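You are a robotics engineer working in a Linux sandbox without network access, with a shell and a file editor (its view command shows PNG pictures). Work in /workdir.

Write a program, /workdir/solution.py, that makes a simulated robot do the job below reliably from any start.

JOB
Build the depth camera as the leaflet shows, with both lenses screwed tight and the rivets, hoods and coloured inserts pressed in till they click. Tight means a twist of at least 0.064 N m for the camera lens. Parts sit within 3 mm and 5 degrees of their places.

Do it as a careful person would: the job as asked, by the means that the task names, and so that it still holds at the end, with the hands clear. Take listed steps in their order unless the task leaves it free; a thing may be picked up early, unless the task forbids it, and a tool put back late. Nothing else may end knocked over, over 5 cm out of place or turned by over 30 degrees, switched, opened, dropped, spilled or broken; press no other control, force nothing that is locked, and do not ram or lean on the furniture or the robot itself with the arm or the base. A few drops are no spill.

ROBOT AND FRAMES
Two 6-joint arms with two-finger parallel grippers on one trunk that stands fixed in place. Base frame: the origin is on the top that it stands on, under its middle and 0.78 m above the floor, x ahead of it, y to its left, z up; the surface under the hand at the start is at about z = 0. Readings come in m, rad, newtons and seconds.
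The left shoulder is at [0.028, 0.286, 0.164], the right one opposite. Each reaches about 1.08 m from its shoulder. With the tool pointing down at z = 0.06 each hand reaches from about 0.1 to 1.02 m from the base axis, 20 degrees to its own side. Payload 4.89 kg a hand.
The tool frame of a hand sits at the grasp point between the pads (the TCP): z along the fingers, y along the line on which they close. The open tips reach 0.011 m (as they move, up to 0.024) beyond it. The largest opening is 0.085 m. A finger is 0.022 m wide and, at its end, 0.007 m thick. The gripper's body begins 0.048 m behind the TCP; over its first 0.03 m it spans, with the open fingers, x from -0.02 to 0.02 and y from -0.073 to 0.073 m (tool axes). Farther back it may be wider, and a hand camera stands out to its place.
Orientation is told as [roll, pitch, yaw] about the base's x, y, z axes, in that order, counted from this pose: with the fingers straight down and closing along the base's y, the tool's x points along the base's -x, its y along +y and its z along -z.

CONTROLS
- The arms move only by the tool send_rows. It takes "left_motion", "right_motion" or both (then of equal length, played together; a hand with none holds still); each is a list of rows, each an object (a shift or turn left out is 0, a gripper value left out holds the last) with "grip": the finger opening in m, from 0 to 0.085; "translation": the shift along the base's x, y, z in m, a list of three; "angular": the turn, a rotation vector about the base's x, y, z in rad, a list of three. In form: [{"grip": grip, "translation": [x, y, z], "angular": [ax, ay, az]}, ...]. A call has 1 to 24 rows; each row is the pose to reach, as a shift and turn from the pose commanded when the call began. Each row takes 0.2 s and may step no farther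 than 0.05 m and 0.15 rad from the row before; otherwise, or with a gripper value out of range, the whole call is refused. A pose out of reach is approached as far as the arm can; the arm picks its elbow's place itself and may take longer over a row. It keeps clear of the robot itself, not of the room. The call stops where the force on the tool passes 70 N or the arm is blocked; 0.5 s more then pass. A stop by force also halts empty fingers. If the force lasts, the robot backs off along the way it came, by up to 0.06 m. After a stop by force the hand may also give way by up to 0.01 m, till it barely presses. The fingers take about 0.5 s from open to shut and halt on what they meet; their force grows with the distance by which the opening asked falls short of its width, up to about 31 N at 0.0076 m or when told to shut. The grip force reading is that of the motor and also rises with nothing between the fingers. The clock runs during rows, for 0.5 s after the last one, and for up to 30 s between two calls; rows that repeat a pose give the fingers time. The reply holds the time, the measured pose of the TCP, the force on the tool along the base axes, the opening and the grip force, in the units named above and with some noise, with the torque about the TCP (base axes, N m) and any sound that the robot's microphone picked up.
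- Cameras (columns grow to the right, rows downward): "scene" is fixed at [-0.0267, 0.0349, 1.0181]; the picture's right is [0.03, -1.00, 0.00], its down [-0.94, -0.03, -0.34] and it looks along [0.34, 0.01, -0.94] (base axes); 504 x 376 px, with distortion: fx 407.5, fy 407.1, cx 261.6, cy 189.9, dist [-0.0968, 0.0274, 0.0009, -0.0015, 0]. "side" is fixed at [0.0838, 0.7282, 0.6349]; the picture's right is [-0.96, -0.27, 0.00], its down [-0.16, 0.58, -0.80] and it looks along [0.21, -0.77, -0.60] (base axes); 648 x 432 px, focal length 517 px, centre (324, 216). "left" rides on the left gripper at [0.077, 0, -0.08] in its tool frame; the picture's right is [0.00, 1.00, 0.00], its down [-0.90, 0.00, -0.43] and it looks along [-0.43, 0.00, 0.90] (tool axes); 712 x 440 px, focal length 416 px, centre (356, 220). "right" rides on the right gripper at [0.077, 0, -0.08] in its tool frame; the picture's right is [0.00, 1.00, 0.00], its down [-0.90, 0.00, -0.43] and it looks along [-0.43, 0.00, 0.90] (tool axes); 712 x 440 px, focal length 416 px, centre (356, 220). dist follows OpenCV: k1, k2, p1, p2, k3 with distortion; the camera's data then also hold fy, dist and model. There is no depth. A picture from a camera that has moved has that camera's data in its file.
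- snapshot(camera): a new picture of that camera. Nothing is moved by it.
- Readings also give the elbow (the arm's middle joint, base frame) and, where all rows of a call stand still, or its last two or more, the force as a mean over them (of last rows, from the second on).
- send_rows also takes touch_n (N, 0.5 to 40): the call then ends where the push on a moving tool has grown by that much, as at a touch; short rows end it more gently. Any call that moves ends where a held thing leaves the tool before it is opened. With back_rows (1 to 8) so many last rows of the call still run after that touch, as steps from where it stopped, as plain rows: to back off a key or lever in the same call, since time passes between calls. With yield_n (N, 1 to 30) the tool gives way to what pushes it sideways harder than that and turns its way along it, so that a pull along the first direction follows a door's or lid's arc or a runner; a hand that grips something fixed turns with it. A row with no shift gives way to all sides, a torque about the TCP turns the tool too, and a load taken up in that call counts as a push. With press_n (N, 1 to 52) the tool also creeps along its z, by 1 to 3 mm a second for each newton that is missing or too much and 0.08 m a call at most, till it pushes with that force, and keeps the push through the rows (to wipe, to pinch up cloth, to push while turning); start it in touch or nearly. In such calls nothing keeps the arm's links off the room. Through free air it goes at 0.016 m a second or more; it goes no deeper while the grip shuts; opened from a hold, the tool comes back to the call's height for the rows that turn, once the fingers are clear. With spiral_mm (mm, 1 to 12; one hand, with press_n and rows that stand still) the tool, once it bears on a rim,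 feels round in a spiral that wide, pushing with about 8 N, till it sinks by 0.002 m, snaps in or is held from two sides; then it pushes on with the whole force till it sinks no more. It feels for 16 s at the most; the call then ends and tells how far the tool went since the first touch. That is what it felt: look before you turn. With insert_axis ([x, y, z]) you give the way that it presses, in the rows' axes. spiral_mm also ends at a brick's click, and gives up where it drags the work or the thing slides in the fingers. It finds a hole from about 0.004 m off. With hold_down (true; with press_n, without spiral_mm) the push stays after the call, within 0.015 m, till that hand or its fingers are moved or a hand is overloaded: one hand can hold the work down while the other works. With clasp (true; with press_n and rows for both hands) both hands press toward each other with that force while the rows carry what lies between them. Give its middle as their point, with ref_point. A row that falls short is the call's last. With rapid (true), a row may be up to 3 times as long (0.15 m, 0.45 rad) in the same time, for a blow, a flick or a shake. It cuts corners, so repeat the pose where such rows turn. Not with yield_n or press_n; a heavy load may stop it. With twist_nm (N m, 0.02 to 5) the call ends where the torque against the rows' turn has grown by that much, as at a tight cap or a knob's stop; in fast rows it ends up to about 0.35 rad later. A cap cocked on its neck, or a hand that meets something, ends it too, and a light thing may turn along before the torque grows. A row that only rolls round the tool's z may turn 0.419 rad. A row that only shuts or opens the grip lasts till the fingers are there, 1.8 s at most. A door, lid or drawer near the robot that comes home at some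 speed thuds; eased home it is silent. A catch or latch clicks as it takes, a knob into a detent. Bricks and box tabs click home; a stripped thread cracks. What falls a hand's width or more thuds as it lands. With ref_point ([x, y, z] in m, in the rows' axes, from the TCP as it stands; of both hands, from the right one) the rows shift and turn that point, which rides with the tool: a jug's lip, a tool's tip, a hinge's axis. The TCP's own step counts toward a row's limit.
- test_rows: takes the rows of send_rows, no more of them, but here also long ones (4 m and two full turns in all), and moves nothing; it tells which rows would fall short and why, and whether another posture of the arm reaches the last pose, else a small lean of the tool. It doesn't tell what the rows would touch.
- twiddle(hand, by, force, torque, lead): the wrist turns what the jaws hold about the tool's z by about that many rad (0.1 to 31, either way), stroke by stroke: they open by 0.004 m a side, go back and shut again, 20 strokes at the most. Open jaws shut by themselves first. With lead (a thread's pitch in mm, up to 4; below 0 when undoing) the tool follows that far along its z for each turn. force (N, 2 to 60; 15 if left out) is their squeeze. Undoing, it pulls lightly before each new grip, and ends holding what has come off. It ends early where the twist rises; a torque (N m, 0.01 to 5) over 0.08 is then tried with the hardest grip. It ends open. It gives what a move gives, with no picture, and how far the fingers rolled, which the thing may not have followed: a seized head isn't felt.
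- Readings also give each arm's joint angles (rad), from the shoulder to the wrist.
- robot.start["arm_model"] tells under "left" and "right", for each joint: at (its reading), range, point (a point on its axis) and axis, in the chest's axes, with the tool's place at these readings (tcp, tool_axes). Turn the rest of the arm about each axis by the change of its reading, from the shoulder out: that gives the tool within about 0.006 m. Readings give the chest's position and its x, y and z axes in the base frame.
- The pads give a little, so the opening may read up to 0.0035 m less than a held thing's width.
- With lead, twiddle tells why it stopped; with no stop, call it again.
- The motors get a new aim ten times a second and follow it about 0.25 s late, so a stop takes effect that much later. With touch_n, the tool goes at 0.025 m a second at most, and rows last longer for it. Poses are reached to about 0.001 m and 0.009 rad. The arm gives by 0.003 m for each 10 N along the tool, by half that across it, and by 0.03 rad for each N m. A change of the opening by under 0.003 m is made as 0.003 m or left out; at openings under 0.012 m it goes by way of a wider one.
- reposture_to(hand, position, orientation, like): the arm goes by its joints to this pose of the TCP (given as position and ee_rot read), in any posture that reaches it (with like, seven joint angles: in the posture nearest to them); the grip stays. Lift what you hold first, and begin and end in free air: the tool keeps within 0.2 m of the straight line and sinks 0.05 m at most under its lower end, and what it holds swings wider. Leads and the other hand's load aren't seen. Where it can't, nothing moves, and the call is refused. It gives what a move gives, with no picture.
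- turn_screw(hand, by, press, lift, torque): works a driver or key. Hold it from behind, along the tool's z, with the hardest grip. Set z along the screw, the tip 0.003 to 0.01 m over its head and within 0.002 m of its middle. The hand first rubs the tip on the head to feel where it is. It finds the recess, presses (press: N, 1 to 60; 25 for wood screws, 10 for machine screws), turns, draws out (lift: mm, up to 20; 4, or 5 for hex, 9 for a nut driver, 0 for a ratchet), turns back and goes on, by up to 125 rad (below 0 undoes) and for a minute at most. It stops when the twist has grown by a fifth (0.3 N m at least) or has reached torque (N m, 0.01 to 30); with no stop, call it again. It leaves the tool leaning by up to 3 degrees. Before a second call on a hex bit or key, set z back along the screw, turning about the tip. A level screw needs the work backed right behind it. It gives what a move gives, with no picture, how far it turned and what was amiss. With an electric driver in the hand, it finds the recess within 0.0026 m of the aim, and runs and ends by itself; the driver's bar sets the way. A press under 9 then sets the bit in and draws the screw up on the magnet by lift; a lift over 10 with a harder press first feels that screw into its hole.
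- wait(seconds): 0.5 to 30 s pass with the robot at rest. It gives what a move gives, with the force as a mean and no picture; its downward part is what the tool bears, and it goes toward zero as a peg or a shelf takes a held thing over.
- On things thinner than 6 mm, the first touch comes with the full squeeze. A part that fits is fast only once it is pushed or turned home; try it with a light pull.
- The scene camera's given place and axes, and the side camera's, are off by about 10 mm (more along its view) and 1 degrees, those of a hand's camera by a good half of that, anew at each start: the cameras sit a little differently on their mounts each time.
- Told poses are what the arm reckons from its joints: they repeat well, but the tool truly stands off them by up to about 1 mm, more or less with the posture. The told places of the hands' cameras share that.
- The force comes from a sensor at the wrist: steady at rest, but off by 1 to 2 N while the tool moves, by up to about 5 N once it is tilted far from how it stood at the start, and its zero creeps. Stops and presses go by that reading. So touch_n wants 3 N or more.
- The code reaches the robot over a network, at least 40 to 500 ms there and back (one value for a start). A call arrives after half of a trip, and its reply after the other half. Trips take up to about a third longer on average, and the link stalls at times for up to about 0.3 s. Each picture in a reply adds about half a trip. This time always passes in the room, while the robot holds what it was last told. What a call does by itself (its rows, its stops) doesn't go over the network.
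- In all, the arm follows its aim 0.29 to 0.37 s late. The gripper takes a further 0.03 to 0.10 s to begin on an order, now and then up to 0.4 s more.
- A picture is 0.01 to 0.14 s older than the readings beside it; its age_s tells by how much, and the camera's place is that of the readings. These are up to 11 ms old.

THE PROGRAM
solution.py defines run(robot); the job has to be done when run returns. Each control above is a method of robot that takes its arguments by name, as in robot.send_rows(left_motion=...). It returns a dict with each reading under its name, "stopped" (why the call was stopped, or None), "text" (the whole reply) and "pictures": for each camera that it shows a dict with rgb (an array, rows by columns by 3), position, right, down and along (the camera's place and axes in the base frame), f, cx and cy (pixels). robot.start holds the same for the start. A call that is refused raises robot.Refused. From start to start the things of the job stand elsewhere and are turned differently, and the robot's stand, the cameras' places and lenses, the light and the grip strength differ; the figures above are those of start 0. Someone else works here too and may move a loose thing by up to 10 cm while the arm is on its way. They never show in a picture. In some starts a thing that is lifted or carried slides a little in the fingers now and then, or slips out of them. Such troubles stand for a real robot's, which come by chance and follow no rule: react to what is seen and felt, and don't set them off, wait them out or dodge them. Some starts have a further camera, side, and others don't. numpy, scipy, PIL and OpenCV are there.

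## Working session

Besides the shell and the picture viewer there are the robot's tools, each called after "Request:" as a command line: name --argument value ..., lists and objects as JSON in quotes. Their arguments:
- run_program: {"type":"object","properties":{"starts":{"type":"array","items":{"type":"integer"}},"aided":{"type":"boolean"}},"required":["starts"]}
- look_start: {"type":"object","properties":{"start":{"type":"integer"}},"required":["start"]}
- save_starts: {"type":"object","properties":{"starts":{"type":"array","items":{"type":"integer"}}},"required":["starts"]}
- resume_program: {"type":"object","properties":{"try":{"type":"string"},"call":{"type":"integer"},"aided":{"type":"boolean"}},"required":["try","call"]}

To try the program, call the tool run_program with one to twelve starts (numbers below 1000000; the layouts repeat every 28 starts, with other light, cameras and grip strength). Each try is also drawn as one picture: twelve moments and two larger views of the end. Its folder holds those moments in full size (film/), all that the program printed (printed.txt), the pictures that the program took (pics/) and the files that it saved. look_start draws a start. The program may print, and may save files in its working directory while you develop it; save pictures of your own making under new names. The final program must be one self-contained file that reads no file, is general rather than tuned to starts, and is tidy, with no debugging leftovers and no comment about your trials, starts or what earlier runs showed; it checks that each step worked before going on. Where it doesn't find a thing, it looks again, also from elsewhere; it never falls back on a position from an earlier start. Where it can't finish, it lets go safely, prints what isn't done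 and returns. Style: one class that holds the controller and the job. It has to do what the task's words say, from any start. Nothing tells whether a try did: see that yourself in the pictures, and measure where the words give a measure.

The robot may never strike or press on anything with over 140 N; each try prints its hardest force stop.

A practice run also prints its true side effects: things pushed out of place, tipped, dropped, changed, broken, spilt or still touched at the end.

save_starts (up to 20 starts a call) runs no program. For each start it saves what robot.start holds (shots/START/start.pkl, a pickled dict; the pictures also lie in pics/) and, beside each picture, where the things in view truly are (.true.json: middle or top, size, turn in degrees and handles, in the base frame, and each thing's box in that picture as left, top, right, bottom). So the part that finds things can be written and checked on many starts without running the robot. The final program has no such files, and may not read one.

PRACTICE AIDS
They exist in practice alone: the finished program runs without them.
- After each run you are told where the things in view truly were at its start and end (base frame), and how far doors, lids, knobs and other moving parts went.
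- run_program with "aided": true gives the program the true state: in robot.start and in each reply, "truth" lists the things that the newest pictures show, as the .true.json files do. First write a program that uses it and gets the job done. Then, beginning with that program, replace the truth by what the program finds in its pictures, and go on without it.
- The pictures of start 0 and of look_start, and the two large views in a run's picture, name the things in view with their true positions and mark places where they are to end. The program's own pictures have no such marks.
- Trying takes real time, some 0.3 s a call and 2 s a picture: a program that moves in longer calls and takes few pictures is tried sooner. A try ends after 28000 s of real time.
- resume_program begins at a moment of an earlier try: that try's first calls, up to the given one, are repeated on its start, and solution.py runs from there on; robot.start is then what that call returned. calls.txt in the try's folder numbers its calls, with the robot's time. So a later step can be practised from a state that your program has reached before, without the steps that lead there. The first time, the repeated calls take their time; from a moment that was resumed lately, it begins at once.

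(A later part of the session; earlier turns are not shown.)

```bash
    def lower(self, hand, depth):
        """Lowers the tool by this much at most, till it touches; tells whether it did."""
        unloaded = self.force(hand)[2]
        touched = self.nudge(hand, -depth * UP, 0.0015, touch_n=4)
        self.ease(hand, unloaded)
        return bool(touched)

    def ease(self, hand, unloaded):
        """Takes most of the downward push off the tool."""
        push = self.force(hand)[2] - unloaded
        if push > 4:
            self.nudge(hand, (push - 2) * 0.0003 * UP)

'''+route+'''    def travel(self, hand, target, grip=None):
        poses = self.route(hand, target)
        if poses is None:
            raise Setback("no clear way for the %s hand" % hand)
        stopped = self.send(hand, poses + [target], grip)
        self.check_grip(hand)
        if stopped:
            raise Setback("the %s hand stopped on its way: %s" % (hand, stopped))

    def withdraw(self, hand):
        """Draws a hand back toward the robot, just above the height of the leaflet."""
        x, _, z = self.aim[hand][:3, 3]
        self.nudge(hand, max(0, LEAFLET_TOP + 0.032 - z) * UP)
        self.nudge(hand, [min(0, 0.33 - x), 0, 0], 0.035)

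    def park(self, hand, swing=0.0):
        posture = PARKED + [swing, 0, 0, 0, 0, 0]
        if np.abs(self.joints(hand) - posture).max() > 0.1:
            self.travel(hand, arm_links(hand, posture)[0][0])

    # ------------------------------------------------------------ looking

    def look(self, hand):
        view = make_view(self.robot.snapshot(camera=hand)["pictures"][hand], hand)
        view.camera, view.cast, view.mat = view.told @ self.mount[hand], self.cast[hand], self.mat
        view.blockers = joined([TRUNK, self.leaflet] + [arm_solids(one, self.joints(one), self.opening(one)) for one in HANDS])
        return view

    def look_past(self, hand):
        """A view in which what the hands hold counts as being in the way."""
        return behind(self.look(hand), joined([solids(part.model.pieces, self.tool(one) @ part.in_hand)
                                               for one, part in self.held.items() if part]))

    def look_from(self, hand, choices, look=None):
        """A view from the first tool pose of each choice that the hand can take."""
        views = []
        for tools in choices:
            gaps = self.room(hand, joints_for(hand, tools), self.hand_balls(hand), self.obstacles())
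            tool = next((tool for tool, gap in zip(tools, gaps) if gap > 0.015 and self.route(hand, tool)), None)
            if tool is not None:
                self.travel(hand, tool)
                views.append((look or self.look_past)(hand))
        return views

'''+scan.replace("self.look_from(offer.hand, [offer.tool])","self.look_from(offer.hand, [[offer.tool]])")+'''    def close_views(self, hand, tool, point, far):
        """Views of a point from both sides of a tool pose's line of sight, and along it."""
        ways = [pose((0, aside, 0)) @ pose(turn=(roll, 0, 0)) for aside, roll in ((-0.055, 0), (0.055, 0), (0, 0))]
        views = self.look_from(hand, [[aiming(tool, point, far + back) @ way for back in (0, 0.03, 0.07, 0.12)] for way in ways])
        return views if len(views) > 1 else self.scan([hand], point[None], far + 0.06, 2, 2) + views

    def overview(self):
        """Finds the mat, the leaflet and the circuit board roughly, from high above; tells the board's pose."""
        views = []
        for swing in (0.0, -0.25, 0.2):
            for hand in HANDS:
                self.park(hand, swing)
            views += [self.look(hand) for hand in HANDS]
            mat = find_mat(views)
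            for view in views if mat is not None else ():
                grid = grid_on(mat, 0.3, 0.11, 0.01)
                tones = sample(view.tone, project(view, grid))[in_sight(view, grid) > 0.5]
                if len(tones) > 100:
                    view.cast = self.cast[view.hand] = np.median(tones - tones[:, 1:2], 0) - WOOD
            boards = oblongs(views, BOARD, Record(at=mat, half=MAT_AREA), RISER_TOP, 1) if mat is not None else []
            if boards:
                self.furnish(mat, views)
                self.floors = solids([box(900, 500, 0, 50)], mat)
                return boards[0]
        raise Setback("the mat with the circuit board is not in sight")

    def furnish(self, mat, views):
        """Notes the mat and the leaflet. The hands stay high over whatever else stands beyond the mat."""
        self.mat, self.far_side = mat, mat[0, 3] + 0.29
        self.leaflet = solids([box(424, 10, -6, 306, 0, 5)], find_leaflet(views, mat).at)
        self.keep_out = solids([box(1400, 300, 0, 110, 0, 345)], mat)

    def calibrate(self, hand, board):
        """Finds how the hand's camera sits on its mount from views of the circuit board."""
        views = self.scan([hand], grid_on(board, 0.1, 0.025, 0.05).reshape(-1, 3), 0.24, 5, 5)
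        found = mount_from_board(views, board) if len(views) > 2 else None
        if not found or found.share < 0.65:
            raise Setback("the %s camera does not make out the circuit board" % hand)
        self.mount[hand] = inverse(views[0].told) @ views[0].camera
        return [behind(view, joined([])) for view in views], found.at

    def prepare(self):
        """Calibrates the cameras and finds all that is on the table."""
        board, views = self.overview(), []
        for hand in HANDS:
            seen, board = self.calibrate(hand, board)
            views += seen
        area = Record(at=self.mat, half=MAT_AREA)
        views += self.scan(HANDS[::-1], grid_on(shifted(self.mat, 0.015 * UP), 0.38, 0.18, 0.04).reshape(-1, 3), 0.36, 3, 9)
        mat = search(MAT, self.mat, views, grid_on(pose(), 0.02, 0.02, 0.002).reshape(-1, 3), np.linspace(-0.05, 0.05, 11)).at
        self.furnish(mat, views)
        for view in views:
            view.mat = mat
        holder = best_of(fit(HOLDER, at, nearest_views(views, at[:3, 3], 6), (6, 4, 2, 1), slack=LEVEL)
                         for at in oblongs(views, HOLDER, area, MAT.height, 6))
        self.floors = joined([solids(MAT.pieces, mat), solids(RISERS, shifted(board, (RISER_TOP - board[2, 3]) * UP))]
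                             + ([solids(HOLDER.pieces, holder.at)] if holder and holder.share > 0.55 else []))
        self.parts[1].at, self.parts[1].lost = board, False
        self.identify(views, area, toppled=False)

    def identify(self, views, area, toppled=True):
        """Finds lost parts in these views of an area."""
        if any(part.lost for part in self.assembly()):
            host = self.host()
            raised = solids([box(2000, 2000, 0, (MAT.height + host.seat.at[2, 3]) / MM)], self.mat)
            found = find_long(host.model, views, area, None, raised)
            if found and found.share > 0.45:
                self.move_assembly(host, found.at)
        for kinds in (LONG_PARTS, SMALL_PARTS):
            lost = [part for part in self.parts if part.lost and not part.seat and part.model in kinds]
            known = joined([self.floors[1:], self.things()])
            for found in find_parts([part.model for part in lost], views, area, known, self.supports(kinds[0]), toppled):
                part = next(part for part in lost if part.lost and part.model is found.model)
                part.at, part.flat, part.lost = found.at, found.flat, False

    def look_for(self, part):
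        """Searches for a lost part: around the place where it last was, then all over the table."""
        areas = [(Record(at=self.mat, half=MAT_AREA), 0.33, 10), (Record(at=self.mat, half=(0.56, 0.3)), 0.38, 14)]
        if part.at is not None:
            reach = 0.12 + part.model.radius
            areas.insert(0, (Record(at=pose((*part.at[:2, 3], 0)), half=(reach, reach)), 0.3, 5))
        for area, far, most in areas:
            spots = grid_on(shifted(area.at, 0.015 * UP), *area.half, 0.04).reshape(-1, 3)
            hands = [hand for hand in HANDS if not self.held[hand]]
            views = self.scan(hands, spots[distances(self.leaflet, spots).min(1) > 0.01], far, 3, most)
            for loose in self.standing():
                near = nearest_views(views, apply(loose.at, loose.model.middle), 4)
                if not loose.seat and len(near) > 2:
                    loose.lost = fit(loose.model, loose.at, near, (3, 2, 1), self.things(loose)).share < 0.38
            if views:
                self.identify(views, area)
            if not part.lost:
                return
        raise Setback("the %s is nowhere to be seen" % part.model.name)

    def inspect(self, hand, part, tool):
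        """Measures a loose part from close by, along the way that a tool pose takes to it."""
        model, others, supports = part.model, self.things(part), self.supports(part.model)
        middle = apply(part.at, model.middle)
        self.park(other(hand))
        self.grip(hand, 0.085)
        views = self.close_views(hand, tool, middle, max(0.16, 2.5 * model.radius))
        if model in LONG_PARTS:
            found = either_way(model, part.at, views, others, supports)
        else:
            same = resting_fit(model, part.at, views, others, supports, (5, 3, 2, 1))
            same.merit *= 1.1 * min(1, colour_share(same, views) / 0.7)
            found = best_of([same, find_small(model, middle, views, others, supports)])
        if found.merit < 2.5 or fit(model, found.at, views[-1:], (2, 1), others, LEVEL).share < 0.4:
            part.lost = True
            raise Setback("the %s is not where it was" % model.name)
        part.flat = found.flat
        part.at = fit(model, found.at, views, (1.5, 1), others, NEARLY_LEVEL).at if found.flat else found.at

    def sight_assembly(self, host, views):
        """Brings the assembly's pose up to date from views of one of its long parts."""
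        others = self.things(host)
        found = fit(host.model, host.at, views, (8, 5, 3, 2, 1, 1), others, NEARLY_LEVEL)
        if found.share < 0.45 or fit(host.model, found.at, views[-1:], (2, 1), others, LEVEL).share < 0.35:
            for part in self.assembly():
                part.lost = True
            raise Setback("the assembly is not where it was")
        if host.model is BACK:
            others = joined([others, solids(BACK.pieces[:2], found.at)])
            found = fit(POSTS, found.at, views, (2, 1, 1), others, (0.002, 0.002, 0.001, 0.0003, 0.0003, 0.02))
        self.move_assembly(host, found.at)

    # ------------------------------------------------------------ choosing grips and places

    def reachable(self, hand, tools, width, opening, bodies):
        """For each tool pose: how much room the hand has to come in with this opening and close to this width."""
        tools = np.array(tools)
        gaps = self.room(hand, joints_for(hand, tools), gripper_balls(width), bodies, PARKED)
        for depth in (0, 0.025, 0.05):
            free = np.flatnonzero(gaps > 0)
            joints = joints_for(hand, tools[free] @ pose((0, 0, -depth)))
            gaps[free] = np.minimum(gaps[free], self.room(hand, joints, gripper_balls(opening), bodies, PARKED))
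        return gaps

    def effort(self, hand, tools, width, play, bodies):
        """How awkward each tool pose is for a hand; infinite where there is no room for it."""
        tools = np.array(tools)
        gaps = self.reachable(hand, tools, width, min(width + play, 0.085), bodies)
        joints = joints_for(hand, tools)
        costs = (2 * np.arccos(np.clip(-tools[:, 2, 2], -1, 1)) + 0.3 * np.abs(joints[:, 5] - joints[:, 0])
                 + 3 * np.maximum(0, 1 - gaps / 0.005) + 5 * MIRROR[hand][1] * tools[:, 1, 3])
        return np.where(gaps > 0.0008, costs, np.inf)

    def grasps(self, part, grips, hands):
        """The ways in which these hands can take a part with these grips, the best first."""
        grips = [grip for grip in grips if (part.at @ grip.tool)[2, 2] < -0.6 and grip.width < 0.07]
        found, bodies = [], self.obstacles(part, *(self.assembly() if part.seat else ()))
        for hand, width, play in itertools.product(hands, {grip.width for grip in grips}, (0.014, 0.006)):
            alike = [grip for grip in grips if grip.width == width]
            tools = [part.at @ grip.tool for grip in alike]
            for grip, tool, cost in zip(alike, tools, self.effort(hand, tools, width, play, bodies)):
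                cost += grip.cost + 2 * (play < 0.01) + (len(hands) == 1) * np.linalg.norm(turn_between(self.aim[hand], tool))
                if np.isfinite(cost):
                    found.append(Record(hand=hand, part=part, tool=tool, in_hand=inverse(grip.tool), width=width,
                                        opening=width + play, cost=cost))
        return sorted(found, key=lambda grasp: grasp.cost)

    def seating(self, hand, part, in_hand, width, seat):
        """The turn about its axis with which a part so held goes best into a seat, or None."""
        turns, place = turns_of(part.model), self.place_of(seat)
        tools = np.array([place @ turn @ inverse(in_hand) for turn in turns])
        bodies = self.obstacles(part, *(one for one in self.assembly() if one.model in LONG_PARTS))
        costs = self.effort(hand, tools, width, 0.008, bodies) + 3 * np.abs(tools[:, :3, 1] @ place[:3, 0])
        return turns[np.argmin(costs)] if np.isfinite(costs.min()) else None

'''+meeting+'''    def plan(self, part, seat, hands=HANDS):
        """The next grasp that brings a part nearer to its seat; its purpose is "seat", "hand over" or "move"."""
        model, upright = part.model, part.at[2, 2] > 0.8

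        def first(grasps, purpose):
            return next((Record(**vars(grasp), purpose=purpose) for grasp in grasps), None)

        def to_move(one):
            grips = grips_from_above(one.model) if one.model in LONG_PARTS else grips_to_move(one.model, one.at)
            return first(self.grasps(one, grips, hands), "move")

        best = None
        if model is BACK:
            best = to_move(part)
        elif upright and (part.flat or model in LONG_PARTS):
            best = first((grasp for grasp in self.grasps(part, grips_from_above(model), hands)[:40]
                          if self.seating(grasp.hand, part, grasp.in_hand, grasp.width, seat) is not None), "seat")
        elif part.flat and model in SMALL_PARTS:
            best = first((grasp for grasp in self.grasps(part, grips_from_below(model), hands)[:8]
                          if self.meeting(grasp.hand, part, grasp.in_hand, grasp.width)), "hand over")
        if not best and model in SMALL_PARTS:
            best = to_move(part)
        if not best and len(hands) > 1:
            near = [one for one in self.standing() if one is not part and not one.seat]
            near.sort(key=lambda one: distances(solids(one.model.pieces, one.at), part.at[None, :3, 3]).min()
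                      + 0.03 * (one.model in LONG_PARTS))
            best = next(filter(None, map(to_move, near[:3])), None)
        return best

    def free_place(self, hand, part):
        """A pose on the mat, well clear of other things, at which a hand can put down what it holds."""
        model = part.model
        rest = levelled(model, self.tool(hand) @ part.in_hand)
        rest = shifted(rest, -apply(rest, model.middle) * [1, 1, 0])
        rest = shifted(rest, (MAT.height - apply(rest, model.points)[:, 2].min()) * UP)
        spots = grid_on(self.mat, 0.29 - model.radius, 0.09, 0.01).reshape(-1, 3) * [1, 1, 0]
        if model in LONG_PARTS:
            along = turn_between(rest, self.mat)[2]
            yaws, wish = (along, along + np.pi), self.mat[:3, 3] * [1, 0.3, 0]
        else:
            yaws, wish = np.arange(8) * np.pi / 4, self.aim[hand][:3, 3]
        others = joined([self.floors[1:], self.leaflet, self.things()])
        places, costs = [], []
        for yaw in yaws:
            at = pose(turn=yaw * UP) @ rest
            rim = apply(at, model.points[::len(model.points) // 70 + 1])
            gaps = np.array([distances(others, rim + spot).min() for spot in spots])
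            cost = 200 * np.maximum(0, 0.045 - gaps) + 4 * np.linalg.norm((spots - wish) * [2, 1, 0], axis=1)
            best = [k for k in np.argsort(cost)[:12] if gaps[k] > 0.004]
            places += [shifted(at, spots[k]) for k in best]
            costs += list(cost[best])
        if places:
            costs += 0.5 * self.effort(hand, np.array(places) @ inverse(part.in_hand), self.opening(hand), 0.012, self.obstacles())
        if not places or np.isinf(costs.min()):
            raise Setback("no free place for the " + model.name)
        return places[np.argmin(costs)]

    # ------------------------------------------------------------ handling

    def check_grip(self, hand):
        """Makes sure that the fingers still stand as far apart as the held part is wide."""
        part = self.held[hand]
        if part and abs(self.opening(hand) - part.width) > 0.005:
            part.at, part.lost, self.held[hand] = self.tool(hand) @ part.in_hand, True, None
            raise Setback("the %s is not in the fingers" % part.model.name)

    def in_fingers(self, hand, view, in_hand, slack):
        """The fit of a held part in its hand's own view, in the tool's axes."""
        tool = view.told @ inverse(CAMERA_MOUNT)
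        found = fit(self.held[hand].model, tool @ in_hand, [view], (10, 6, 4, 2, 1, 1), None, slack, tool)
        found.at = inverse(tool) @ found.at
        return found

    def close_on(self, hand, part, width):
        """Shuts the fingers on a part, and notes how it sits in them."""
        in_hand = inverse(self.tool(hand)) @ part.at
        self.grip(hand, 0)
        tilt = np.arcsin(in_hand[1, 2]) if abs(in_hand[1, 2]) < 0.5 else 0.0
        middle = apply(in_hand, part.model.middle)
        in_hand = turned(in_hand, middle, tilt * unit(np.cross([0, 1, 0], in_hand[:3, 2])))
        part.in_hand, part.width, part.tries = shifted(in_hand, (0, -middle[1], 0)), width, 0
        self.held[hand] = part
        self.check_grip(hand)

    def note_hold(self, hand):
        """Takes the view of a held part against which any later sliding shows."""
        part, view = self.held[hand], self.look(hand)
        slack = (0.001, 0.002, 0.001, 0.03, 0.03, 0.03) if part.model in LONG_PARTS else (1e-4, 3e-4, 1e-4, 0.001, 0.001, 0.001)
        part.in_hand = self.in_fingers(hand, view, part.in_hand, slack).at
        part.seen = self.in_fingers(hand, view, part.in_hand, IN_PADS)

    def check_hold(self, hand):
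        """Corrects the pose of a held part that has slid in the fingers; tells whether it has."""
        part = self.held[hand]
        self.check_grip(hand)
        seen = self.in_fingers(hand, self.look(hand), part.seen.at, IN_PADS)
        change = seen.at @ inverse(part.seen.at)
        points = apply(part.in_hand, part.model.points)
        if seen.share < 0.6 * part.seen.share:
            part.tries = np.inf
            raise Setback("the %s has shifted in the fingers" % part.model.name)
        if np.linalg.norm(apply(change, points) - points, axis=1).mean() < 0.0008:
            return False
        part.in_hand, part.seen = change @ part.in_hand, seen
        return True

    def take(self, grasp):
        """Closes the fingers on a part and lifts it."""
        hand, part = grasp.hand, grasp.part
        self.travel(hand, grasp.tool @ pose((0, 0, -0.045)), grasp.opening)
        if not self.glide(hand, grasp.tool @ pose((0, 0, -0.012)), 0.006, touch_n=7):
            self.glide(hand, grasp.tool, 0.003, touch_n=6)
        if np.linalg.norm(self.tool(hand)[:3, 3] - grasp.tool[:3, 3]) > 0.003:
            raise Setback("the fingers met something on their way to the " + part.model.name)
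        self.close_on(hand, part, grasp.width)
        part.ready = grasp.purpose == "seat"
        if part.flat and part.model in SMALL_PARTS:
            self.note_hold(hand)
        self.back_off(hand, 0.04 * UP)
        self.check_grip(hand)
        if not part.flat or part.model in LONG_PARTS:
            self.note_hold(hand)

    def release(self, hand, play):
        part = self.held[hand]
        part.at = self.tool(hand) @ part.in_hand
        self.grip(hand, self.opening(hand) + play)
        self.held[hand] = None

    def set_down(self, hand):
        """Puts what a hand holds on a free place of the mat."""
        part = self.held[hand]
        place = self.free_place(hand, part)
        self.travel(hand, shifted(place, 0.02 * UP) @ inverse(part.in_hand))
        self.lower(hand, 0.025)
        self.release(hand, 0.012)
        part.at, part.flat = place, True
        self.back_off(hand, -0.05 * self.aim[hand][:3, 2])

    def hand_over(self, giver):
        """Gives a part that is held by its lower end to the other hand, which takes it from above."""
        part, taker = self.held[giver], other(giver)
        meeting = self.meeting(giver, part, part.in_hand, part.width)
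        if not meeting:
            raise Setback("no place to hand over the " + part.model.name)
        offer, _, grip = meeting
        self.travel(giver, offer)
        self.check_hold(giver)
        part.at = self.tool(giver) @ part.in_hand
        self.grip(taker, grip.width + 0.024)
        ways = [[part.at @ grip.tool @ pose(shift)] for shift in ((0, -0.04, -0.07), (0, 0.04, -0.07), (-0.01, 0, -0.035))]
        views = self.look_from(taker, ways, self.look)
        found = fit(part.model, part.at, views, (10, 6, 4, 2, 1, 1), slack=(0.003, 0.003, 0.003, 0.002, 0.002, 0.002))
        if found.share < 0.35:
            raise Setback("the %s hand does not make out the %s" % (taker, part.model.name))
        target = found.at @ grip.tool
        self.glide(taker, target @ pose((0, 0, -0.018)), 0.008, grip=grip.width + 0.012)
        self.settle(taker, target, np.array([0, 0, 0.02]), target[:3, 2], 0.0004)
        ahead = (target[:3, 3] - self.tool(taker)[:3, 3]) @ target[:3, 2]
        self.glide(taker, self.aim[taker] @ pose((0, 0, ahead)), 0.003, touch_n=5)
        if np.linalg.norm(target[:3, 3] - self.tool(taker)[:3, 3]) > 0.0025:
            raise Setback("the fingers met each other while handing over the " + part.model.name)
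        given = Record(model=part.model, at=found.at)
        self.close_on(taker, given, grip.width)
        self.release(giver, 0.016)
        part.in_hand, part.width, part.ready, self.held[taker] = given.in_hand, given.width, True, part
        self.back_off(giver, -0.05 * self.aim[giver][:3, 2])
        self.check_grip(taker)
        self.note_hold(taker)
        self.park(giver)

    # ------------------------------------------------------------ the steps

    def fetch(self, seat):
        """Gets a part for a seat into a hand, so held that it can be put in; tells the hand."""
        for _ in range(8):
            for hand, part in self.held.items():
                if part:
                    return hand
            parts = [part for part in self.parts if part.model is seat.model and not part.seat]
            if all(part.lost for part in parts):
                self.look_for(parts[0])
            part = max((part for part in parts if not part.lost), key=lambda part: part.flat + part.at[2, 2])
            draft = self.plan(part, seat)
            if not draft:
                raise Setback("the %s cannot be gripped where it lies" % part.model.name)
            self.inspect(draft.hand, draft.part, draft.tool)
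            if draft.part is part:
                grasp = self.plan(part, seat, [draft.hand])
            else:
                grasp = self.to_move(draft.part, [draft.hand])
            if grasp:
                self.take(grasp)
                if grasp.purpose == "hand over":
                    self.hand_over(grasp.hand)
                elif grasp.purpose == "move" and grasp.part.model is not seat.model or grasp.purpose == "move" and seat.model is not BACK:
                    self.set_down(grasp.hand)
        raise Setback("no good grip on the " + seat.model.name)

    def put_in(self, hand, seat):
        """Brings the held part into its seat and lets go of it."""
        part, model = self.held[hand], seat.model
        part.tries += 1
        self.park(other(hand))
        turn = self.seating(hand, part, part.in_hand, part.width, seat)
        if turn is None:
            part.tries = np.inf
            raise Setback("the %s cannot be put in as it is held" % model.name)

        def above(height):
            return shifted(self.place_of(seat) @ turn @ inverse(part.in_hand), height * UP)

        def gap():
            return self.tool(hand)[2, 3] - above(0)[2, 3]

        entry, across = model.entry * MM, unit(above(0)[:3, 1] * [1, 1, 0])
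        if model in LONG_PARTS:
            ways = [[shifted(above(entry + up), side * aside * across) for up in (0.055, 0.09, 0.14) for aside in (0.11, 0.085)]
                    for side in (-1, 1)]
        else:
            ways = [[shifted(above(entry + up), aside * across) for up in (0.035, 0.06, 0.09)] for aside in (-0.05, 0.05, 0)]
        self.sight_assembly(self.host(model), self.look_from(hand, ways))
        self.travel(hand, above(entry + 0.015))
        self.check_hold(hand)
        self.glide(hand, above(entry + 0.003), 0.004)
        self.settle(hand, above(0), part.in_hand[:3, 3])
        unloaded = self.force(hand)[2]
        self.lower(hand, gap() + 0.003)
        allowed = {BOARD: 0.005, LENS: 0.0055}.get(model, 0.002)
        if gap() > allowed:
            self.command(hand, [{}] * 3, press_n=9, spiral_mm=4, insert_axis=[0, 0, -1])
            self.ease(hand, unloaded)
        self.check_grip(hand)
        if gap() > allowed:
            self.back_off(hand, (entry + 0.02 - gap()) * UP, 0.005)
            raise Setback("the %s does not go in" % model.name)
        self.release(hand, 0.009)
        part.at, part.seat, seat.part = self.place_of(seat) @ turn, seat, part
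        self.back_off(hand, (model.height + 0.02) * UP)

    def hand_for(self, seat):
        """The hand that is at a seat, or else the one on its side."""
        place = self.place_of(seat)[:3, 3]
        return min(HANDS, key=lambda hand: np.linalg.norm(self.aim[hand][:3, 3] - place))

    def confirm(self, seat):
        """Makes sure by sight that a part sits in its seat."""
        part, model, hand = seat.part, seat.model, self.hand_for(seat)
        self.park(other(hand))
        self.grip(hand, 0.085)
        middle = apply(part.at, model.middle)
        tool = self.aim[hand] if np.linalg.norm(self.aim[hand][:3, 3] - middle) < 0.2 else tool_down(middle)
        views = self.close_views(hand, tool, middle, max(0.16, 2.3 * model.radius))
        if model is BACK:
            return self.sight_assembly(part, views)
        self.sight_assembly(self.host(model), views)
        slack = (0.002, 0.002, 0.004, 0.05, 0.05, 0.03) if model in LONG_PARTS else (0.001, 0.001, 0.004, 0.01, 0.01, 0.02)
        found = best_of(fit(model, shifted(part.at, up * UP), views, (4, 2, 1, 1), self.things(part), slack)
                        for up in (0, 0.003, model.entry * MM))
        ends = [[-model.size[0] / 2, 0, 0], [model.size[0] / 2, 0, 0]]
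        off = apply(found.at, ends) - apply(part.at, ends)
        if found.share < 0.4 or np.abs(off[:, :2]).max() > 0.0025 or off[:, 2].max() > (0.0058 if model is LENS else 0.0022):
            part.at, part.flat, part.seat, seat.part = found.at, False, None, None
            raise Setback("the %s does not sit in its place" % model.name)
        if model in LONG_PARTS:
            part.at = levelled(model, found.at)
        return None

    def press_home(self, seat):
        """Presses on a part with the fingertips till it clicks."""
        part, hand = seat.part, self.hand_for(seat)
        opening = 0.026 if seat.model is HOOD else 0.0
        top = apply(part.at, [0, 0, seat.model.height + tip_reach(opening)])
        tools = [tool_down(top, yaw) for yaw in np.arange(24) * np.pi / 12]
        costs = self.effort(hand, tools, opening, 0, self.obstacles(*self.assembly()))
        costs += [2 * abs(tool[:3, 1] @ self.host().at[:3, 0]) + np.linalg.norm(turn_between(self.aim[hand], tool)) for tool in tools]
        tool = tools[np.argmin(costs)]
        self.travel(hand, shifted(tool, 0.02 * UP), opening)
        self.glide(hand, shifted(tool, 0.005 * UP), 0.005)
        self.settle(hand, tool, np.zeros(3), tolerance=0.0005)
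        clicks = self.clicks
        touched = self.nudge(hand, -0.009 * UP, 0.001, touch_n=3)
        for force in (18, 34, 50, 52):
            if touched and self.clicks == clicks:
                self.command(hand, [{}] * 8, press_n=force)
        self.back_off(hand, 0.06 * UP)
        if self.clicks == clicks:
            raise Setback("the %s does not click" % seat.model.name)
        part.at = shifted(part.at, -MM * UP)

    def screw_home(self, seat):
        """Turns a lens clockwise, stroke by stroke, till it is tight."""
        hand, axis = self.hand_for(seat), self.place_of(seat)[:3, 3]
        height = axis[2] + LENS.tips * MM + tip_reach(LENS.size[1])
        yaws = np.arange(-80, 81) * TURN_STEP
        tools = [tool_down((*axis[:2], height), -yaw) for yaw in yaws]
        rolls = np.abs(joints_for(hand, tools)[:, 5] - joints_for(hand, tools[80])[0, 0])
        room = self.reachable(hand, tools, LENS.size[1], LENS.size[1] + 0.01, self.obstacles(*self.assembly())) > 0.01
        strokes = [(start, count) for count in (24, 18, 12) for start in range(len(tools) - count)
                   if room[start:start + count + 1].all() and np.abs(np.diff(rolls[start:start + count + 1])).max() < 0.3]
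        if not strokes:
            raise Setback("no room to turn the camera lens")
        start, count = min(strokes, key=lambda stroke: rolls[stroke[0]:stroke[0] + stroke[1] + 1].max() - stroke[1])
        self.travel(hand, shifted(tools[start], 0.03 * UP), LENS.size[1] + 0.012)
        rise, snug = 0.003, False
        for _ in range(500 // count):
            target = shifted(tools[start], rise * UP)
            self.aim[hand] = self.tool(hand)
            self.glide(hand, target, 0.006)
            self.settle(hand, target, np.zeros(3), tolerance=0.0004)
            untwisted, unloaded = self.reading[hand + "_moment"][2], self.force(hand)[2]
            self.grip(hand, 0)
            if abs(self.opening(hand) - LENS.size[1]) > 0.004:
                raise Setback("the camera lens is not between the fingers")
            step, rows, options = (0.04, 1, {}) if snug else (TURN_STEP, count, {"twist_nm": 0.045})
            for _ in range(25 if snug else 1):
                stopped = self.command(hand, [{"angular": [0, 0, -step * (k + 1)]} for k in range(rows)] + [
                    {"angular": [0, 0, -step * rows]}], press_n=5, **options)
                twist = self.reading[hand + "_moment"][2] - untwisted
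                if twist > TIGHT:
                    break
            self.ease(hand, unloaded)
            self.grip(hand, LENS.size[1] + 0.01)
            if twist > TIGHT:
                return self.back_off(hand, 0.05 * UP)
            snug = twist > 0.045 or bool(stopped) and not snug
            rise = max(0.0, rise - count * TURN_STEP / (2 * np.pi) * MM)
        raise Setback("the camera lens does not get tight")

    def fill(self, seat):
        """Does one step of the leaflet, or what is left of it."""
        if any(part.lost for part in self.assembly()):
            self.look_for(self.host())
        if not seat.part:
            hand = self.fetch(seat)
            if seat.model is BACK:
                part = self.held[hand]
                self.set_down(hand)
                part.seat, seat.part = seat, part
            else:
                self.put_in(hand, seat)
        self.confirm(seat)
        if seat.model in (*INSERTS, HOOD):
            self.press_home(seat)
        elif seat.model is LENS:
            self.screw_home(seat)
        seat.done = True

    def recover(self, keep=True):
        """Frees the hands after a setback. With keep, a part that is still held well stays in its hand."""
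        for hand in sorted(HANDS, key=lambda hand: bool(self.held[hand])):
            part = self.held[hand]
            if part and not (keep and part.ready and part.tries < 2):
                self.set_down(hand)
            elif not part and np.abs(self.joints(hand) - PARKED).max() > 0.3:
                self.grip(hand, self.opening(hand) + 0.01)
                self.back_off(hand, -0.05 * self.aim[hand][:3, 2])

    def persist(self, action, tries):
        """Tries an action till it comes off; tells whether it did."""
        for attempt in range(tries):
            try:
                if attempt:
                    self.recover()
                action()
                return True
            except Setback as setback:
                print("Setback:", setback)
        return False

    def build(self):
        for hand in HANDS:
            self.withdraw(hand)
        if self.persist(self.prepare, 3):
            all(self.persist(lambda: self.fill(seat), 10) for seat in self.seats)
        if any(self.held.values()):
            self.persist(lambda: self.recover(keep=False), 3)
        for hand in HANDS:
            self.persist(lambda: self.park(hand), 2)
        left = [seat.model.name for seat in self.seats if not seat.done]
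        print("Not done: " + ", ".join(left) if left else "The depth camera is built.")
'''
# to_move as a method
new=new.replace('''        def first(grasps, purpose):
            return next((Record(**vars(grasp), purpose=purpose) for grasp in grasps), None)

        def to_move(one):
            grips = grips_from_above(one.model) if one.model in LONG_PARTS else grips_to_move(one.model, one.at)
            return first(self.grasps(one, grips, hands), "move")

        best = None
        if model is BACK:
            best = to_move(part)
        elif upright and (part.flat or model in LONG_PARTS):
            best = first((grasp for grasp in self.grasps(part, grips_from_above(model), hands)[:40]
                          if self.seating(grasp.hand, part, grasp.in_hand, grasp.width, seat) is not None), "seat")
        elif part.flat and model in SMALL_PARTS:
            best = first((grasp for grasp in self.grasps(part, grips_from_below(model), hands)[:8]
                          if self.meeting(grasp.hand, part, grasp.in_hand, grasp.width)), "hand over")
        if not best and model in SMALL_PARTS:
            best = to_move(part)
''','''        best = None
        if upright and (part.flat or model in LONG_PARTS):
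            best = next((grasp for grasp in self.grasps(part, grips_from_above(model), hands, "seat")[:40] if model is BACK
                         or self.seating(grasp.hand, part, grasp.in_hand, grasp.width, seat) is not None), None)
        elif part.flat and model in SMALL_PARTS:
            best = next((grasp for grasp in self.grasps(part, grips_from_below(model), hands, "hand over")[:8]
                         if self.meeting(grasp.hand, part, grasp.in_hand, grasp.width)), None)
        if not best and model in SMALL_PARTS:
            best = self.to_move(part, hands)
''').replace("best = next(filter(None, map(to_move, near[:3])), None)","best = next(filter(None, (self.to_move(one, hands) for one in near[:3])), None)")
new=new.replace("        model, upright = part.model, part.at[2, 2] > 0.8\n\n        best = None","        model, upright, best = part.model, part.at[2, 2] > 0.8, None")
new=new.replace('''    def plan(self, part''','''    def to_move(self, part, hands):
        """The best grasp that serves to carry a part elsewhere, or None."""
        grips = grips_from_above(part.model) if part.model in LONG_PARTS else grips_to_move(part.model, part.at)
        return next(iter(self.grasps(part, grips, hands, "move")), None)

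    def plan(self, part''')
new=new.replace("def grasps(self, part, grips, hands):","def grasps(self, part, grips, hands, purpose):").replace("opening=width + play, cost=cost))","opening=width + play, cost=cost, purpose=purpose))")
new=new.replace('''elif grasp.purpose == "move" and grasp.part.model is not seat.model or grasp.purpose == "move" and seat.model is not BACK:''','''elif grasp.purpose == "move":''')
new=new.replace('''        ways = [pose((0, aside, 0)) @ pose(turn=(roll, 0, 0)) for aside, roll in ((-0.055, 0), (0.055, 0), (0, 0))]
        views = self.look_from(hand, [[aiming(tool, point, far + back) @ way for back in (0, 0.03, 0.07, 0.12)] for way in ways])''','''        views = self.look_from(hand, [[aiming(tool, point, far + back) @ pose((0, aside * far, 0)) for back in (0, 0.03, 0.07, 0.12)]
                                      for aside in (-0.33, 0.33, 0)])''')
open('src/m_class.py','w').write(new)
p='src/d_parts.py';s=open(p).read()
s=s.replace("SIDE_ROOM = 0.72\n","SIDE_ROOM = 0.72\nMAT_AREA = (0.41, 0.21)        # half the length and width of the area on and around the mat\nTURN_STEP = 0.1               # rad in a row while a lens is screwed in\nTIGHT = 0.095                 # N m\n")
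open(p,'w').write(s)
p='src/c_vision.py';s=open(p).read()
s=s.replace("WOOD = ","IN_PADS = (0.004, 0.0003, 0.004, 0.002, 0.1, 0.002)  # in the tool's axes: as a part can slide between the fingers\nWOOD = ",1)
open(p,'w').write(s)
open('src/z_run.py','w').write('''

def run(robot):
    CameraBuilder(robot).build()
''')
E
cat > xbase.py <<'E'
import pickle,time,os,traceback
np.set_printoptions(precision=1,suppress=True,linewidth=200)
MODELS={m.name:m for m,_,_ in STEPS}
def show(at): return '%s z%s yaw%.1f'%(at[:3,3]*1e3,np.round(at[:3,2],3).tolist(),np.degrees(np.arctan2(at[1,0],at[0,0])))
class Counter:
    def __init__(s,r,n=0): s.r=r;s.n=n;s.start=r.start;s.Refused=r.Refused;s.truth=[]
    def __getattr__(s,k):
        def f(*a,**kw):
            out=getattr(s.r,k)(*a,**kw);s.n+=1
            if k=='snapshot': s.truth=out.get('truth',[])
            return out
        return f
class Pk(pickle.Pickler):
    def persistent_id(s,o): return o.name if isinstance(o,Record) and hasattr(o,'pieces') and hasattr(o,'name') else ('R' if o is Record else None)
class Un(pickle.Unpickler):
    def persistent_load(s,k): return Record if k=='R' else MODELS[k]
LOG=[]
def log(*a):
    with open('log.txt','a') as f: print(*a,file=f)
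_fit=fit
def fit(*a,**k):
    f=_fit(*a,**k);LOG.append(f);del LOG[:-8];return f
class Dev(CameraBuilder):
    shots=[];tag=''
    def L(s,*a): log('%d %.0f'%(s.robot.n,s.reading['t']),*a)
    def look(s,hand):
        v=super().look(hand);s.shots.append(dict(hand=hand,rgb=v.rgb,told=v.told,camera=v.camera,blockers=v.blockers,tool=s.tool(hand),n=s.robot.n,tag=s.tag,cast=v.cast,truth=s.robot.truth));return v
    def save(s): pickle.dump(s.shots,open('views.pkl','wb'))
    def checkpoint(s,tag):
        d={k:v for k,v in vars(s).items() if k not in('robot','reading','shots')}
        with open('state_%s.pkl'%tag,'wb') as f: Pk(f).dump((s.robot.n,d))
        s.L('== checkpoint',tag)
    def restore(s,path):
        s.robot.n,d=Un(open('/workdir/runs/'+path,'rb')).load();vars(s).update(d)
    def err(s,model,at):
        c=apply(at,model.middle);T=[t for t in s.robot.truth if t['name']==model.name]
        if not T: return ''
        t=min(T,key=lambda t:np.linalg.norm(c-t['centre']));return 'err%s tilt %.0f/%d'%((c-t['centre'])*1e3,np.degrees(np.arccos(np.clip(at[2,2],-1,1))),t['tilt'])
    def command(s,hand,rows,**o):
        st=super().command(hand,rows,**o);h=s.reading.get('heard')
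        if st or h or ('press_n' in o and len(rows)>2): s.L('     cmd',hand[0],o,s.tool(hand)[:3,3]*1e3,'F',s.force(hand),'Mz',s.reading[hand+'_moment'][2],(st or '')[:110],h or '')
        return st
    def prepare(s):
        s.tag='prep';super().prepare();s.L('prepared, lost',[p.model.name for p in s.parts if p.lost])
    def fill(s,seat):
        k=s.seats.index(seat)
        if seat.done: return
        if not os.path.exists('state_%d.pkl'%k): s.checkpoint(k)
        try: super().fill(seat)
        except Setback as e: s.L('!! SETBACK',k,e);raise
    def inspect(s,hand,part,tool):
        s.tag='inspect';a=part.at
        try: super().inspect(hand,part,tool)
        finally: s.L('  inspect',hand[0],part.model.name,'flat' if part.flat else 'TILTED','share %.2f'%LOG[-1].share,'moved',(apply(part.at,part.model.middle)-apply(a,part.model.middle))*1e3,s.err(part.model,part.at))
    def take(s,g):
        s.tag='take';s.L('  take',g.purpose,g.hand[0],'cost %.1f lean %.2f open %.0f/%.0f'%(g.cost,np.arccos(-g.tool[2,2]),g.width*1e3,g.opening*1e3));super().take(g)
    def note_hold(s,hand):
        p=s.held[hand];a=p.in_hand;super().note_hold(hand);m=p.model.middle
        s.L('   hold w%.1f share %.2f'%(s.opening(hand)*1e3,p.seen.share),'fix',(apply(p.in_hand,m)-apply(a,m))*1e3,'seen',(apply(p.seen.at,m)-apply(a,m))*1e3,turn_between(a,p.seen.at)*57.3,s.err(p.model,s.tool(hand)@p.in_hand))
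    def check_hold(s,hand):
        p=s.held[hand];a=p.seen.at;m=p.model.middle;s.tag='hold';r=None
        try: r=super().check_hold(hand);return r
        finally:
            b=inverse(s.tool(hand))@LOG[-1].at if abs(LOG[-1].at[:3,3]).max()>0.12 else LOG[-1].at
            s.L('   check','SLID' if r else r,'share %.2f'%LOG[-1].share,(apply(b,m)-apply(a,m))*1e3,turn_between(a,b)*57.3,s.err(p.model,s.tool(hand)@p.in_hand))
    def sight_assembly(s,host,views):
        a=host.at
        try: super().sight_assembly(host,views)
        finally: s.L('   host',host.model.name[-5:],len(views),'shares',[round(float(f.share),2) for f in LOG[-3 if host.model is BACK else -2:]],'moved',(host.at[:3,3]-a[:3,3])*1e3,s.err(host.model,host.at))
    def put_in(s,hand,seat):
        s.tag='put';p=s.held[hand];rel=s.release
        def r(h,play): s.L('   release at',(inverse(s.place_of(seat))@s.tool(h)@p.in_hand)[:3,3]*1e3,'F',s.force(h));rel(h,play)
        s.release=r
        try: super().put_in(hand,seat)
        finally: del s.release
    def confirm(s,seat):
        s.tag='confirm';p=seat.part
        try: super().confirm(seat)
        finally:
            if seat.model is not BACK:
                f=max(LOG[-3:],key=lambda f:f.merit);s.L('   confirm share %.2f'%f.share,(inverse(s.place_of(seat))@f.at)[:3,3]*1e3,s.err(seat.model,s.place_of(seat)))
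    def hand_over(s,g): s.tag='over';s.L('  hand over');super().hand_over(g)
    def set_down(s,h):
        p=s.held[h];super().set_down(h);s.L('  set down',p.model.name,show(p.at))
    def look_for(s,p):
        s.tag='search';s.L('  look for',p.model.name);super().look_for(p);s.L('  found',show(p.at),s.err(p.model,p.at),'lost',[q.model.name for q in s.parts if q.lost])
    def screw_home(s,seat):
        super().screw_home(seat);s.L('  screwed')
def run(robot):
    b=Dev(Counter(robot))
    try:
        if RESUME:
            b.restore(RESUME);b.withdraw=lambda h:None;b.prepare=lambda:None
        b.build()
    except Exception: print(traceback.format_exc()[-900:])
    finally: b.save();print('calls',b.robot.n,'t',b.reading['t'],'cpu %.0f'%time.process_time())
E
cat > mk.sh <<'E'
#!/bin/bash
# mk.sh [state file under runs/]
echo "RESUME='$1'" > xr.py; python build.py xbase.py xr.py
E
chmod +x mk.sh; ./mk.sh; python -m pyflakes solution.py 2>&1 | head
```

```text
1875 lines
python3.13: No module named pyflakes
```

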